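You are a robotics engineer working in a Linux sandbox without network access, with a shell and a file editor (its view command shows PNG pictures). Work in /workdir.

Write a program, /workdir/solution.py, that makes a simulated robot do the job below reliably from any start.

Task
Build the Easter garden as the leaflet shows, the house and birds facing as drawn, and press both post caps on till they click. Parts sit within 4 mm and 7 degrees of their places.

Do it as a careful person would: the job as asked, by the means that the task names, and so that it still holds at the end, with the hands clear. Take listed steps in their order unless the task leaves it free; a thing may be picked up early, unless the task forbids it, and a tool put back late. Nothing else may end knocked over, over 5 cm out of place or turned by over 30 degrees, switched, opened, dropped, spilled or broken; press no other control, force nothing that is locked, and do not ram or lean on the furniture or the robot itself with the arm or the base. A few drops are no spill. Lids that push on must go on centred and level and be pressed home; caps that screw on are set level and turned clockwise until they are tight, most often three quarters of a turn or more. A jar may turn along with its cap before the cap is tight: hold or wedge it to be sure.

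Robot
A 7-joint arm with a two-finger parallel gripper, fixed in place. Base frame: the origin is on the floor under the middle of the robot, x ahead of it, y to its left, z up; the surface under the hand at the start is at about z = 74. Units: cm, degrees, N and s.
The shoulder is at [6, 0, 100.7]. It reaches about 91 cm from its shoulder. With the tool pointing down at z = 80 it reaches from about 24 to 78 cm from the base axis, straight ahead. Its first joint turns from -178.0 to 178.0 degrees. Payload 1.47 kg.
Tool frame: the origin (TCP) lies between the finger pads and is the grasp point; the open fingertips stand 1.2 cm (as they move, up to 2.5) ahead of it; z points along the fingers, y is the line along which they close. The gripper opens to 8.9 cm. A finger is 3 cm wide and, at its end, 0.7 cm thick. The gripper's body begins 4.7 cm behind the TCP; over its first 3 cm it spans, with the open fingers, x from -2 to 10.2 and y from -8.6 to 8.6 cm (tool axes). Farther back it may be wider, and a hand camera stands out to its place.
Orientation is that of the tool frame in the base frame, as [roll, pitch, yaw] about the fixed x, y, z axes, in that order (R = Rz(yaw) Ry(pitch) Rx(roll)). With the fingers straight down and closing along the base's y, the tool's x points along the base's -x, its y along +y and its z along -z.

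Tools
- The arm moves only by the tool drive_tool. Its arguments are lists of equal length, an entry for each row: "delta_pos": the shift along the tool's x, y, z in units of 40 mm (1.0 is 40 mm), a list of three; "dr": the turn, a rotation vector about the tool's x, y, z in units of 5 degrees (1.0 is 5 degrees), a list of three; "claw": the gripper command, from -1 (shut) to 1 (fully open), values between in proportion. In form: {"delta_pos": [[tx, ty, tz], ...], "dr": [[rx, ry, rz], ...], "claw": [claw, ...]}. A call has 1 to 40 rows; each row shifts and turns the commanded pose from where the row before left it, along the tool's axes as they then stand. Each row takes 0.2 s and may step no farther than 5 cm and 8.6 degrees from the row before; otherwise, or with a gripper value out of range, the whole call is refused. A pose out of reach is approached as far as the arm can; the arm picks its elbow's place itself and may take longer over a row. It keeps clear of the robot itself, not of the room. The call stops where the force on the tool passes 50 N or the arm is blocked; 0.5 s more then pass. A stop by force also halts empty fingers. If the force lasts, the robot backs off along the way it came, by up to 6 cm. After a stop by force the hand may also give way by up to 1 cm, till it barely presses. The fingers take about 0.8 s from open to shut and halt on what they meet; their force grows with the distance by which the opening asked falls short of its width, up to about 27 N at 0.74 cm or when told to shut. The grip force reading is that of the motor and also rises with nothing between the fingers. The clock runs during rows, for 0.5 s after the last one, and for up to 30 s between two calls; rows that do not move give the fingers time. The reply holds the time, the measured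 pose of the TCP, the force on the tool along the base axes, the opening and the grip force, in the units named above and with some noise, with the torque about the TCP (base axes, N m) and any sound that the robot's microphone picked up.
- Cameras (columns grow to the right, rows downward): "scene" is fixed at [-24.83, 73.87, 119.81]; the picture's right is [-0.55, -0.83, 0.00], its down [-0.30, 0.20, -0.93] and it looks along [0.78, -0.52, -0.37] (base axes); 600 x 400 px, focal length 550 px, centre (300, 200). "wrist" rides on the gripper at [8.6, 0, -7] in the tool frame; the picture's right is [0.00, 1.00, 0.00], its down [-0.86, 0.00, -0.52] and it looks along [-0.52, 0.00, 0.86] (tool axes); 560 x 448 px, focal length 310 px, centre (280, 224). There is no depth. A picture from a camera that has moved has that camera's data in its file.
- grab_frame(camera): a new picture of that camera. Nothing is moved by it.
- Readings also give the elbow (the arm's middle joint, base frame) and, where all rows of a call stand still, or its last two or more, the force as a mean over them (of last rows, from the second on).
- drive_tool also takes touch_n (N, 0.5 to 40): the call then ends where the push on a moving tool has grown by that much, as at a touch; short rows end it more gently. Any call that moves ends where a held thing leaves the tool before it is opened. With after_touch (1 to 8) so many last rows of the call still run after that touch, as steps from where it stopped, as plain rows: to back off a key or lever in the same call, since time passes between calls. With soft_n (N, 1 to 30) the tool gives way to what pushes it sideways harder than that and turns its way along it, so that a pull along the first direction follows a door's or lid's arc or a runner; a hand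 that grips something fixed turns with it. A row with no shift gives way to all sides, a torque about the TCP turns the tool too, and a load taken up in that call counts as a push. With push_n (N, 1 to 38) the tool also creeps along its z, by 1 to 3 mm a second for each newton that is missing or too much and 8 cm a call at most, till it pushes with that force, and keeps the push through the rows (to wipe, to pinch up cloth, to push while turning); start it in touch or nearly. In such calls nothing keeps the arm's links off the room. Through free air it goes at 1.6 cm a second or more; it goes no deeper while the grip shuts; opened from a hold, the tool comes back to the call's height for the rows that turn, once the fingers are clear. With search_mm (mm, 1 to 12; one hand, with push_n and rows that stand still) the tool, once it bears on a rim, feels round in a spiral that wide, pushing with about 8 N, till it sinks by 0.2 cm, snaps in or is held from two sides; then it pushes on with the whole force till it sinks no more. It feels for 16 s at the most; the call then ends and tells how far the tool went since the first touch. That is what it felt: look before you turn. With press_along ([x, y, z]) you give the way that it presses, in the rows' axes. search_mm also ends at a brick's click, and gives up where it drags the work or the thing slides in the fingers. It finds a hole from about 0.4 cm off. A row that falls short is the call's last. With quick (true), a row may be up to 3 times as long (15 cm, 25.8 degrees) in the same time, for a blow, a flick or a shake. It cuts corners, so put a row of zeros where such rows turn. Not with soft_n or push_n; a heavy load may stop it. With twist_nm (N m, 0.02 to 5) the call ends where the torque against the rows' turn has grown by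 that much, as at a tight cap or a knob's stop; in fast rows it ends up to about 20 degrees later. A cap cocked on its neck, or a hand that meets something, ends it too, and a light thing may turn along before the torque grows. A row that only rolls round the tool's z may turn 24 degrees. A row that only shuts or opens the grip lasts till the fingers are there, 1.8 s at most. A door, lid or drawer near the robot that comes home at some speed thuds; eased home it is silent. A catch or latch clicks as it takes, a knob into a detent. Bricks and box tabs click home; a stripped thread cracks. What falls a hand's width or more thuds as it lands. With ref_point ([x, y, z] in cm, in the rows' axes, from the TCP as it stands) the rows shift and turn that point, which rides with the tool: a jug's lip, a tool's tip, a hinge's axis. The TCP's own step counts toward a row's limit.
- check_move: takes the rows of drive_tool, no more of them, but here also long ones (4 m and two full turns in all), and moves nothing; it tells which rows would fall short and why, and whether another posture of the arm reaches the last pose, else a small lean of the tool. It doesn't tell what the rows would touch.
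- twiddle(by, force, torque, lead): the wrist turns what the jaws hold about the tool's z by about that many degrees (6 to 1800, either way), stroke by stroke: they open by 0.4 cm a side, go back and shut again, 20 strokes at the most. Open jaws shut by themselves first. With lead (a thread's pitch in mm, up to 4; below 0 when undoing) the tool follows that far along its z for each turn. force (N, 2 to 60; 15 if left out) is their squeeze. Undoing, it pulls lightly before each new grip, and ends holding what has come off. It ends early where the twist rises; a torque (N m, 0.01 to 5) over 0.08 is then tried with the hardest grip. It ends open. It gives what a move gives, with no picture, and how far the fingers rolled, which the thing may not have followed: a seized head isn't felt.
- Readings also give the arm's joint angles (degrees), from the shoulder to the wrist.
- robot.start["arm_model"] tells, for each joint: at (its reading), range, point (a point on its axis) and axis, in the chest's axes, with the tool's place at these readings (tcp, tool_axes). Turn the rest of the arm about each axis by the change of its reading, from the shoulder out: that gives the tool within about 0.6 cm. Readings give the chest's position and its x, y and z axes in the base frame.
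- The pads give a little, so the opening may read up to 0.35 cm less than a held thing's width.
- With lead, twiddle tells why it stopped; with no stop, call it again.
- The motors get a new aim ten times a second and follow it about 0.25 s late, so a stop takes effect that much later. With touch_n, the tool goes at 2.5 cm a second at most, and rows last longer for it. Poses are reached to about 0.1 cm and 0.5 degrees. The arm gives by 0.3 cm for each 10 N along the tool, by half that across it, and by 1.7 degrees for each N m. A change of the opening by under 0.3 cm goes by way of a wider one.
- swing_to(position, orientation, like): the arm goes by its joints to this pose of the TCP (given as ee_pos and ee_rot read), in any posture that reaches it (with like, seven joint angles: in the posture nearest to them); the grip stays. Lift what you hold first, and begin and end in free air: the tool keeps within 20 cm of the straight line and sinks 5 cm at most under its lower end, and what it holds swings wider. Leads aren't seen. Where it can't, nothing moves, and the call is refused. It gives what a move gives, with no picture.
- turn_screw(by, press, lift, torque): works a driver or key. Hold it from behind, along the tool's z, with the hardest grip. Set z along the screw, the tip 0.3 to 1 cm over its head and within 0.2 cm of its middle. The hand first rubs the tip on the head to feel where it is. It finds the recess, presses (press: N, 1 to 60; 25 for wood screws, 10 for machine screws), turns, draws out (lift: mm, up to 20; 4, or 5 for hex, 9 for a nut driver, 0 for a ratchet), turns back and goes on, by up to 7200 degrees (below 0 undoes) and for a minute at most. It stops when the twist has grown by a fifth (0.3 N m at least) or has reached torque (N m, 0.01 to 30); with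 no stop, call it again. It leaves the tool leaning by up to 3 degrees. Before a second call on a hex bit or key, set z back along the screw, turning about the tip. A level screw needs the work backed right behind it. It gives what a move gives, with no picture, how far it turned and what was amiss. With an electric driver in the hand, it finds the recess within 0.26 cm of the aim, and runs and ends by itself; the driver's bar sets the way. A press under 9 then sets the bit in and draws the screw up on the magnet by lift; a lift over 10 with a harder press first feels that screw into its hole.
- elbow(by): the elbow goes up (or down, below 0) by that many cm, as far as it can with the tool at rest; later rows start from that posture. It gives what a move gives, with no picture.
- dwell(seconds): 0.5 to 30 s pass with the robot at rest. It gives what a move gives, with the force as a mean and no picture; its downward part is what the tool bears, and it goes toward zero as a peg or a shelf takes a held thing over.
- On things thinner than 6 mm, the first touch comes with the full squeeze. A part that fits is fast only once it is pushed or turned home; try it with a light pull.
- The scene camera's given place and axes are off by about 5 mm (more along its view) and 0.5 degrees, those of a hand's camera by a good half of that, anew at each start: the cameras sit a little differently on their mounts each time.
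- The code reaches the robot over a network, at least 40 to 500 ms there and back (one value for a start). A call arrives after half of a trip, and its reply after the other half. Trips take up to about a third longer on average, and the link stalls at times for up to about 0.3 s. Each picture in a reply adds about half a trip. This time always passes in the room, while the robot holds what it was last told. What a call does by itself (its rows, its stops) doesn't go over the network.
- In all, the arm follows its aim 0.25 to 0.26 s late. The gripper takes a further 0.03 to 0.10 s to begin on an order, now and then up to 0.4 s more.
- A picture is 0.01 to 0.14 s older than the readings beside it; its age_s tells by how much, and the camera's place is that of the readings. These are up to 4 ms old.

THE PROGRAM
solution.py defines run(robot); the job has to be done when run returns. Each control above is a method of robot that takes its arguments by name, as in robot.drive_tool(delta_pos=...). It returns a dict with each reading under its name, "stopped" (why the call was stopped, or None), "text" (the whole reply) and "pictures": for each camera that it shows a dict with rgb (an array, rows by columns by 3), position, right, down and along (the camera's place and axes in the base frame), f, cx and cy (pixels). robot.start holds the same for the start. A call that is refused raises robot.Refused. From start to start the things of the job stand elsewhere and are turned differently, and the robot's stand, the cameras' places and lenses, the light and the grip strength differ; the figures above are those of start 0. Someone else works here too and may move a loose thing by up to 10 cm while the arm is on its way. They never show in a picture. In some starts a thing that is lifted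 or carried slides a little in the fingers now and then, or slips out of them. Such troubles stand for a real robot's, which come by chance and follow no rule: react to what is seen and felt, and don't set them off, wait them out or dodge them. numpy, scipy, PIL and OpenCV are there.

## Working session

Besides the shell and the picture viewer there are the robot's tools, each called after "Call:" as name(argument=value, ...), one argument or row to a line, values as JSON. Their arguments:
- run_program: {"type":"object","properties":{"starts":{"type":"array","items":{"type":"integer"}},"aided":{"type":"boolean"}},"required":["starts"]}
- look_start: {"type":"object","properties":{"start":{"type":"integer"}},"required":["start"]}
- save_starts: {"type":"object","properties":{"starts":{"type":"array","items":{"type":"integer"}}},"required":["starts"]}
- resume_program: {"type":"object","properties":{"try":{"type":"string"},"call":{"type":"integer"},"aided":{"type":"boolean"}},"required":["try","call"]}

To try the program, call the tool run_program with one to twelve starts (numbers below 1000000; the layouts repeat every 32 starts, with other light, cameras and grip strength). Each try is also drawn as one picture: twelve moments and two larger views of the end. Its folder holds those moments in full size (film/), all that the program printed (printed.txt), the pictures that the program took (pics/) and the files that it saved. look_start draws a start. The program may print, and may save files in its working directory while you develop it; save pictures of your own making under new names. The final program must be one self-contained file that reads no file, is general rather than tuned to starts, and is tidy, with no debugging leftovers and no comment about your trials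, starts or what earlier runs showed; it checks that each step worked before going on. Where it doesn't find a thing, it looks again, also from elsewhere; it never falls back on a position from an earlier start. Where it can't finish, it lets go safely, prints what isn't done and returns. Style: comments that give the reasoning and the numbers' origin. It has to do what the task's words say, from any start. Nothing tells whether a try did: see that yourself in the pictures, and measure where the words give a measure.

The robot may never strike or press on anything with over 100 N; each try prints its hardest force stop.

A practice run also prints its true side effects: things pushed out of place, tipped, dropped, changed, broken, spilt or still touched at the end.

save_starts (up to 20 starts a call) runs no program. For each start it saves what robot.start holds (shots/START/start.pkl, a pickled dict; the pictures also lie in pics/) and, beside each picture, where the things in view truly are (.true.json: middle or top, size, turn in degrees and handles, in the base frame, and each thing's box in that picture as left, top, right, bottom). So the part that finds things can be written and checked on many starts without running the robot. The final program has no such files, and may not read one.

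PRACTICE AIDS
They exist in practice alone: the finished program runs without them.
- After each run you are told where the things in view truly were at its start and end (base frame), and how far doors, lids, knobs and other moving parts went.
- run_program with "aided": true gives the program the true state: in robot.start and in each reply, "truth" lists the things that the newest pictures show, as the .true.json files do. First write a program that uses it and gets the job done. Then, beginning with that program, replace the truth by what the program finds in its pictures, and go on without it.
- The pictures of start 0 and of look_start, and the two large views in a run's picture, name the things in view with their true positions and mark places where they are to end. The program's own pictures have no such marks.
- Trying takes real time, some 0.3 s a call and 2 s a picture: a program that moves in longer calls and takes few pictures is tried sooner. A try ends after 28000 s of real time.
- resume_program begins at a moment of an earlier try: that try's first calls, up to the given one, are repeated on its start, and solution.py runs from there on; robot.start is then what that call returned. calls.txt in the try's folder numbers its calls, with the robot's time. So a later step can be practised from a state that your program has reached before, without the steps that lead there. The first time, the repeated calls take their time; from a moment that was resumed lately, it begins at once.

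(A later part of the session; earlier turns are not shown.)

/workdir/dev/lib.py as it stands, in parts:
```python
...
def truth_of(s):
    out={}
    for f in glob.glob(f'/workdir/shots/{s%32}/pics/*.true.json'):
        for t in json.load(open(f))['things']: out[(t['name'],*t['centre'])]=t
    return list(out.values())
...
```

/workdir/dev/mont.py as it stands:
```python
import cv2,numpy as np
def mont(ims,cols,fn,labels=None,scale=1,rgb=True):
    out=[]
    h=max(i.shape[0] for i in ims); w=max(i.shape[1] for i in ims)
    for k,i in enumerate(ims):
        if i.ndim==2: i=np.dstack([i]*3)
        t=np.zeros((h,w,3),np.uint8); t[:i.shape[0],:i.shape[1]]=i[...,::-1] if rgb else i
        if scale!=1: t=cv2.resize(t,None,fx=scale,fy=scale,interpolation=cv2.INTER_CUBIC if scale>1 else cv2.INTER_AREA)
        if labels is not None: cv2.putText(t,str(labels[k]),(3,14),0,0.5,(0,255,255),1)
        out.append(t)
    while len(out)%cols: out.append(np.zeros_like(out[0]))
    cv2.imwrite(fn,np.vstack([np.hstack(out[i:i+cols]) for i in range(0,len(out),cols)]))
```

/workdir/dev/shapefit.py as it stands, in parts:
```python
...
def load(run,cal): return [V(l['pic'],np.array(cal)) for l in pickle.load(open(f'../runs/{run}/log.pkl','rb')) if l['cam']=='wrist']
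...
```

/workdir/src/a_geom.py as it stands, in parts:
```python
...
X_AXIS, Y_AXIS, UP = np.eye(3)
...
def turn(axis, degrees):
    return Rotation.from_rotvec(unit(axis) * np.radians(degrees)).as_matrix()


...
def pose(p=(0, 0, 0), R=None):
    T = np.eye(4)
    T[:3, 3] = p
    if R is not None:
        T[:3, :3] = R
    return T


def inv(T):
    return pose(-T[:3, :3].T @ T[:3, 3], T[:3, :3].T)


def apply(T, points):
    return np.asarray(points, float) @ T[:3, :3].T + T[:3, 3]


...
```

View /workdir/start0/pics/000_scene.png

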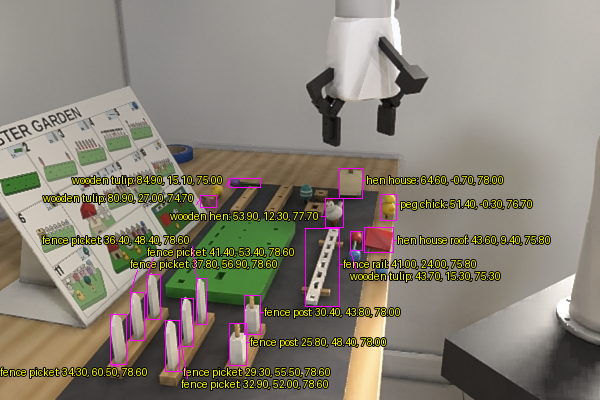

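View /workdir/start0/pics/000_wrist.png

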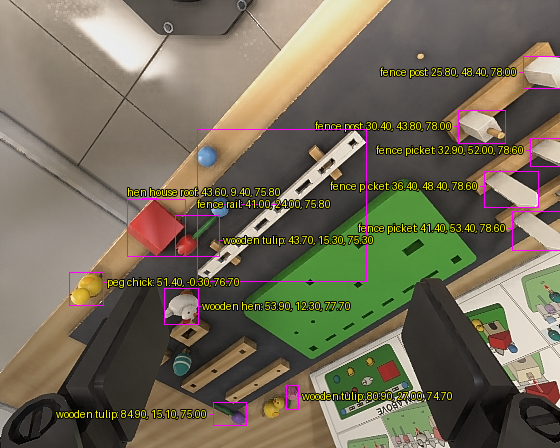

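```bash
cd /workdir/dev; cat > t11.py <<'E'
from lib import *
for s in range(24):
    tr=truth_of(s); 
    rail=[t for t in tr if t['name']=='fence rail']
    if not rail: print(s,'no rail'); continue
    r=rail[0]; y=r['yaw']; y=-90 if abs((y+90+90)%180-90)<20 else -45
    K=pose((*r['centre'][:2],74.6),turn(UP,y))
    out=[]
    for t in tr:
        if t['name'] in('fence rail','fence picket','fence post'): continue
        p=apply(inv(K),t['centre']); out.append(f"{t['name'].split()[-1]}({p[0]:.0f},{p[1]:.0f},{p[2]:.1f} t{t['tilt']:.0f} r{np.hypot(t['centre'][0]-6,t['centre'][1]):.0f})")
    print(s,np.round(K[:2,3]),y,' '.join(sorted(out)))
E
python3 t11.py; python3 - <<'E'
import json
print(json.load(open('/workdir/shots/0/pics/000_scene.true.json')) if 0 else '')
import glob
f=glob.glob('/workdir/shots/0/pics/*.true.json')[0]; d=json.load(open(f)); print(d.keys()); print(d['things'][0])
E
```

```text
0 [41. 24.] -45 chick(25,-10,2.1 t0 r45) hen(17,1,3.1 t0 r49) house(34,-1,3.4 t0 r59) roof(12,-8,1.2 t9 r39) tulip(26,30,0.1 t83 r80) tulip(37,25,0.4 t89 r80) tulip(8,-4,0.7 t83 r41)
1 [ 36. -17.] -90 chick(35,8,2.7 t0 r64) hen(11,4,3.1 t0 r44) house(27,3,3.0 t36 r55) roof(20,-5,1.4 t0 r45) tulip(14,-6,0.4 t89 r39) tulip(26,24,0.7 t83 r69) tulip(38,13,0.7 t83 r70)
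2 [30. 28.] -45 chick(29,28,2.1 t0 r70) hen(31,36,2.5 t0 r78) house(19,6,3.4 t0 r46) roof(27,-4,1.4 t0 r41) tulip(39,22,0.5 t77 r69) tulip(43,14,0.1 t83 r65) tulip(6,3,0.7 t83 r40)
3 [36. -7.] -90 chick(33,26,2.7 t0 r69) hen(21,11,1.3 t90 r49) house(47,14,2.8 t0 r70) roof(31,1,1.4 t0 r49) tulip(10,-4,0.7 t83 r31) tulip(33,-7,0.5 t78 r46) tulip(38,-2,0.4 t89 r53)
4 [ 36. -17.] -90 chick(25,30,2.1 t0 r73) hen(40,12,2.5 t0 r71) house(14,-7,3.4 t0 r39) roof(32,-3,1.4 t0 r56) tulip(27,10,0.7 t83 r60) tulip(29,17,0.7 t83 r66) tulip(31,28,0.1 t83 r75)
5 [ 36. -17.] -90 chick(46,9,2.1 t0 r74) hen(25,31,2.5 t0 r75) house(32,-2,3.4 t0 r56) roof(14,-6,1.4 t0 r39) tulip(19,8,0.7 t83 r52) tulip(32,9,0.7 t83 r62) tulip(39,27,0.1 t83 r80)
6 [34. 24.] -45 chick(10,-6,2.7 t0 r34) hen(36,34,2.5 t0 r81) house(35,-5,3.4 t0 r50) roof(39,6,1.4 t0 r60) tulip(25,32,0.1 t83 r74) tulip(27,1,0.7 t83 r48) tulip(27,6,0.7 t83 r52)
7 [34. 24.] -45 chick(43,20,2.1 t0 r73) hen(40,27,2.5 t0 r77) house(19,1,3.4 t0 r43) roof(38,3,1.4 t0 r57) tulip(30,-10,0.1 t83 r42) tulip(30,2,0.7 t83 r51) tulip(30,32,0.1 t83 r76)
8 [38. 20.] -45 chick(33,-7,2.7 t0 r51) hen(1,-6,3.1 t0 r32) house(38,0,3.4 t0 r59) roof(20,-2,1.4 t0 r45) tulip(17,10,0.7 t83 r53) tulip(21,12,0.7 t83 r56) tulip(26,27,0.4 t89 r72)
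9 [44. 28.] -45 chick(12,-6,2.7 t0 r45) hen(27,19,3.1 t0 r74) house(45,0,1.4 t90 r71) roof(20,-5,1.4 t0 r50) tulip(18,25,0.7 t81 r76) tulip(27,28,0.1 t83 r82) tulip(32,8,0.7 t83 r68)
10 [ 31. -12.] -90 chick(38,-1,2.7 t0 r56) hen(5,-5,3.1 t0 r26) house(32,-1,3.4 t0 r50) roof(36,9,1.4 t0 r59) tulip(27,8,0.7 t83 r51) tulip(29,19,0.7 t83 r60) tulip(39,18,0.4 t89 r67)
11 [34. 24.] -45 chick(15,-7,2.7 t0 r35) hen(34,-2,3.1 t0 r51) house(20,9,3.4 t0 r51) roof(41,3,1.2 t6 r59) tulip(30,8,0.7 t83 r55) tulip(31,17,0.7 t83 r64) tulip(38,20,0.4 t89 r70)
12 [41. 24.] -45 chick(38,13,2.7 t0 r71) hen(37,20,3.1 t0 r76) house(19,10,3.4 t0 r58) roof(4,-8,1.3 t9 r36) tulip(12,-6,0.7 t83 r41) tulip(18,16,0.7 t83 r63) tulip(37,-0,0.7 t81 r61)
13 [41. 24.] -45 chick(21,10,1.3 t76 r59) chick(34,-3,2.7 t0 r57) hen(35,4,3.1 t0 r63) house(31,10,2.8 t78 r65) roof(18,-5,1.4 t0 r45) tulip(16,17,0.7 t83 r64) tulip(21,20,1.3 t96 r68)
14 [31. -7.] -90 chick(2,-9,2.1 t0 r18) hen(32,32,2.5 t0 r69) house(22,12,3.0 t55 r47) roof(18,-2,1.4 t0 r34) tulip(31,-7,0.4 t89 r42) tulip(33,19,0.7 t83 r59) tulip(39,-2,0.5 t77 r51)
15 [36. -7.] -90 chick(30,-6,2.7 t0 r44) hen(31,17,3.1 t0 r60) house(27,34,2.8 t0 r73) roof(36,-1,1.4 t0 r52) tulip(14,5,0.7 t83 r40) tulip(16,-2,0.7 t83 r36) tulip(39,13,0.6 t79 r63)
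16 [23. 35.] -45 chick(28,29,0.8 t102 r68) hen(37,22,3.1 t0 r64) house(7,-9,2.8 t0 r29) roof(19,-5,1.4 t0 r32) tulip(28,3,0.7 t83 r43) tulip(30,-6,0.4 t89 r36) tulip(30,29,0.4 t89 r68)
17 [34. 31.] -45 chick(26,29,0.8 t103 r75) hen(38,-1,3.1 t0 r54) house(21,9,3.5 t5 r54) roof(8,-7,1.4 t9 r35) tulip(26,-4,0.7 t83 r45) tulip(32,30,0.1 t83 r78) tulip(38,22,0.4 t89 r73)
18 [41. 24.] -45 chick(23,-4,2.7 t0 r49) hen(32,19,3.1 t0 r72) house(40,9,2.8 t0 r70) roof(33,-6,1.4 t0 r54) tulip(29,27,0.5 t78 r78) tulip(35,10,0.7 t83 r67) tulip(38,4,0.5 t78 r65)
19 [34. 31.] -45 chick(24,35,2.1 t0 r80) hen(45,24,2.5 t0 r78) house(14,-6,3.4 t0 r38) roof(29,-3,1.4 t0 r47) tulip(31,-9,0.3 t72 r43) tulip(32,18,0.7 t83 r67) tulip(32,29,0.1 t83 r77)
20 [ 36. -22.] -90 chick(23,24,2.7 t0 r70) chick(31,30,2.1 t0 r80) hen(-4,-6,3.1 t0 r29) house(20,18,3.5 t3 r64) tulip(34,-5,0.6 t81 r61) tulip(36,21,0.7 t83 r77) tulip(37,9,0.7 t83 r71)
21 [34. 31.] -45 chick(25,17,1.6 t66 r63) hen(42,6,2.5 t0 r62) house(26,34,2.8 t0 r79) roof(20,-4,1.4 t0 r42) tulip(31,26,0.4 t89 r74) tulip(33,2,0.7 t83 r54) tulip(39,15,0.5 t78 r67)
22 [ 31. -17.] -90 cap(-3,4,1.0 t0 r32) chick(30,8,2.7 t0 r57) chick(34,36,2.1 t0 r79) egg(19,10,2.2 t0 r50) house(12,-7,3.4 t0 r34) tulip(40,25,0.1 t83 r76) tulip(44,12,0.1 t83 r71)
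23 [ 36. -17.] -90 chick(5,-8,2.1 t0 r31) hen(28,-2,3.1 t0 r53) house(24,11,2.7 t67 r58) roof(40,-1,1.3 t11 r64) tulip(18,-1,0.7 t83 r46) tulip(30,12,1.4 t99 r62) tulip(41,7,0.5 t78 r68)

dict_keys(['time_s', 'things'])
{'name': 'fence picket', 'centre': [34.3, 60.5, 78.6], 'size': [1.8, 0.5, 7.8], 'yaw': -45.0, 'tilt': 0, 'foot_top_z': [74.7, 82.5]}
```

```bash
cd /workdir/dev; python3 -m cProfile -s tottime t10.py 5 2>&1 | head -50
```

```text
start 5
  post    [-21.   6.] tilt   0 cost 0.0 w 1.6 lean 0 cam [-0.  1. -0.] -> 0 cam [-0.  1. -0.] 0.0 1.4s
  post    [-28.   7.] tilt   0 cost 0.0 w 1.6 lean 0 cam [-0.  1. -0.] -> 0 cam [-0.  1. -0.] 0.0 1.5s
  rail    [0. 0.] tilt   0 cost 1.1 w 1.7 lean 0 cam [ 1. -0.  0.] -> 0 cam [ 1. -0.  0.] 0.0 1.1s
  cap     [ 1. -9.] tilt  41 cost 4.2 w 2.02 lean 30 cam [ 0.4  0.8 -0.5] -> 11 cam [0.5 0.9 0.2] 0.0 0.9s
  cap2    [-26.   2.] tilt  89 NONE 0.0 0.1s
  house   [32. -2.] tilt   0 cost 0.0 w 4.8 lean 0 cam [0.9 0.4 0. ] -> 0 cam [-0.  1. -0.] 0.0 1.0s
  roof    [14. -6.] tilt   0 cost 0.3 w 4.8 lean 0 cam [ 0.8 -0.5  0. ] -> 0 cam [ 1. -0.  0.] 0.0 0.8s
  red     [39. 27.] tilt  82 NONE 0.0 0.2s
  pink    [19.  8.] tilt  84 cost 5.2 w 2.15 lean 40 cam [-0.4 -0.6 -0.6] -> 44 cam [-0.7  0.2  0.7] 0.0 0.9s
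  purple  [32.  9.] tilt  83 cost 10.7 w 2.15 lean 30 cam [ 0.8 -0.4  0.5] -> 53 cam [ 0.6 -0.1 -0.8] 0.0 0.8s
  hen     [25. 31.] tilt   0 cost 1.6 w 2.6 lean 10 cam [0.9 0.4 0.2] -> 10 cam [-1.   0.   0.2] 0.0 0.8s
  chick   [46.  9.] tilt   0 NONE 0.0 0.4s
  chick2  [23. -5.] tilt   0 cost 0.5 w 2.9 lean 0 cam [0.9 0.5 0. ] -> 0 cam [ 0.2 -1.  -0. ] 0.0 1.0s
  egg     [27. 10.] tilt  86 NONE 0.0 0.1s
         4535118 function calls (4518414 primitive calls) in 27.590 seconds

   Ordered by: internal time

   ncalls  tottime  percall  cumtime  percall filename:lineno(function)
     2058   11.062    0.005   11.062    0.005 {dilate}
     5121    1.820    0.000   13.425    0.003 e_world.py:42(at)
   134604    1.484    0.000    1.484    0.000 {method 'reduce' of 'numpy.ufunc' objects}
      931    1.223    0.001    1.656    0.002 e_find.py:157(merits)
     4160    1.124    0.000    1.126    0.000 g_plan.py:28(carried)
     1953    1.027    0.001    1.027    0.001 e_find.py:95(likeness)
       20    0.952    0.048    1.422    0.071 g_plan.py:137(__init__)
    32012    0.886    0.000    1.429    0.000 a_geom.py:101(hit)
    18777    0.823    0.000    0.823    0.000 _methods.py:98(_clip)
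       96    0.472    0.005    2.530    0.026 e_find.py:55(__init__)
    88419    0.300    0.000    0.312    0.000 a_geom.py:60(apply)
     1040    0.263    0.000    0.300    0.000 c_kin.py:23(forward)
     3440    0.254    0.000    0.501    0.000 g_plan.py:21(both_sides)
     1167    0.219    0.000    0.385    0.000 e_world.py:28(add)
       32    0.207    0.006    0.966    0.030 c_kin.py:36(inverse)
     1001    0.193    0.000    0.201    0.000 _linalg.py:1689(svd)
    88348    0.186    0.000    0.186    0.000 {method 'astype' of 'numpy.ndarray' objects}
    19138    0.180    0.000    0.238    0.000 _index_tricks_impl.py:344(__getitem__)
       88    0.176    0.002    0.176    0.002 {GaussianBlur}
     1473    0.157    0.000    0.630    0.000 d_vision.py:47(hidden)
     7126    0.155    0.000    0.159    0.000 shape_base.py:380(stack)
    14792    0.151    0.000    0.339    0.000 d_vision.py:29(pixels)
      462    0.114    0.000    0.114    0.000 {blur}
       60    0.103    0.002    0.126    0.002 g_plan.py:160(<genexpr>)
     1123    0.101    0.000    1.036    0.001 d_vision.py:59(outline)
     5992    0.100    0.000    0.429    0.000 a_geom.py:74(difference)
    88/85    0.099    0.001    0.102    0.001 {built-in method _imp.create_dynamic}
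     6993    0.099    0.000    0.194    0.000 numeric.py:2373(isclose)
    59595    0.098    0.000    0.098    0.000 {method 'nonzero' of 'numpy.ndarray' objects}
    31010    0.092    0.000    0.179    0.000 a_geom.py:56(inv)
```

```bash
cd /workdir; cat runs/007_start22/printed.txt | cut -c1-220 | head -60; head -20 runs/007_start22/calls.txt | cut -c1-200; ls runs/007_start22 runs/007_start22/pics | head -30; python3 - <<'E'
import pickle
s=pickle.load(open('/workdir/shots/0/start.pkl','rb')); print({k:(v if k not in('pictures',) else list(v)) for k,v in s.items()})
E
```

```text
1 3.3 s swing_to
2 4.7 s drive_tool
3 6.1 s drive_tool
4 7.3 s drive_tool
5 7.4 s grab_frame
6 9.0 s drive_tool
7 10.4 s drive_tool
8 10.5 s grab_frame
9 12.6 s swing_to
10 14.5 s drive_tool
11 14.6 s grab_frame
12 14.8 s grab_frame
13 17.0 s drive_tool
14 17.0 s grab_frame
15 17.9 s drive_tool
16 19.9 s drive_tool
17 20.7 s drive_tool
18 22.8 s drive_tool
19 23.6 s drive_tool
20 25.6 s drive_tool
runs/007_start22:
calls.txt
film
film.png
log.pkl
log.txt
pics
printed.txt
solution.py

runs/007_start22/pics:
000_scene.json
000_scene.png
000_wrist.json
000_wrist.png
006_wrist.json
006_wrist.png
009_wrist.json
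009_wrist.png
013_wrist.json
013_wrist.png
014_scene.json
014_scene.png
016_wrist.json
016_wrist.png
025_wrist.json
025_wrist.png
040_wrist.json
040_wrist.png
048_wrist.json
{'stopped': None, 'text': 'time: 0.0\nee_pos: [31.76, 25.24, 100.63]\nee_rot: [180.0, 0.0, 180.0]\nforce: [0.4, 0.0, 0.8]\ntorque: [-0.01, 0.0, 0.0]\nfinger_gap: 8.86\ngrasp_force: 0.1\njoint angles: [46.4, -22.5, -1.7, 132.6, -0.7, 69.9, -135.0]\nelbow: [1.84, -4.62, 129.48]\nchest position: [-0.0, 0.01, 100.71]\nchest axes: [[1.0, 0.0, 0.0], [0.0, 1.0, 0.0], [0.0, 0.0, 1.0]]', 'time': 0.0, 'ee_pos': [31.76, 25.24, 100.63], 'ee_rot': [180.0, 0.0, 180.0], 'force': [0.4, 0.0, 0.8], 'torque': [-0.01, 0.0, 0.0], 'finger_gap': 8.86, 'grasp_force': 0.1, 'joint angles': [46.4, -22.5, -1.7, 132.6, -0.7, 69.9, -135.0], 'elbow': [1.84, -4.62, 129.48], 'chest position': [-0.0, 0.01, 100.71], 'chest axes': [[1.0, 0.0, 0.0], [0.0, 1.0, 0.0], [0.0, 0.0, 1.0]], 'pictures': ['scene', 'wrist'], 'arm_model': {'at': [46.37, -22.51, -1.71, 132.58, -0.7, 69.93, -134.97], 'range': [[-175.0, 175.0], [-116.0, 118.0], [-175.0, 175.0], [-3.0, 181.0], [-175.0, 175.0], [-95.0, 178.0], [-175.0, 175.0]], 'point': [[6.0, 0.0, 0.0], [6.0, 0.0, 0.0], [-1.74, -8.12, 27.07], [1.72, -4.72, 29.08], [26.4, 19.85, 24.6], [26.4, 19.85, 24.6], [31.77, 25.23, 14.9]], 'axis': [[0.0, 0.0, 1.0], [-0.7238, 0.69, 0.0], [-0.2642, -0.2771, 0.9238], [-0.7045, 0.7097, 0.0114], [0.6638, 0.6645, -0.3433], [-0.7075, 0.7068, 0.0], [-0.0001, -0.0001, -1.0]], 'slides': [False, False, False, False, False, False, False], 'tcp': [31.77, 25.23, -0.08], 'tool_axes': [[-1.0, 0.0001, 0.0001], [0.0001, 1.0, -0.0001], [-0.0001, -0.0001, -1.0]]}}
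```

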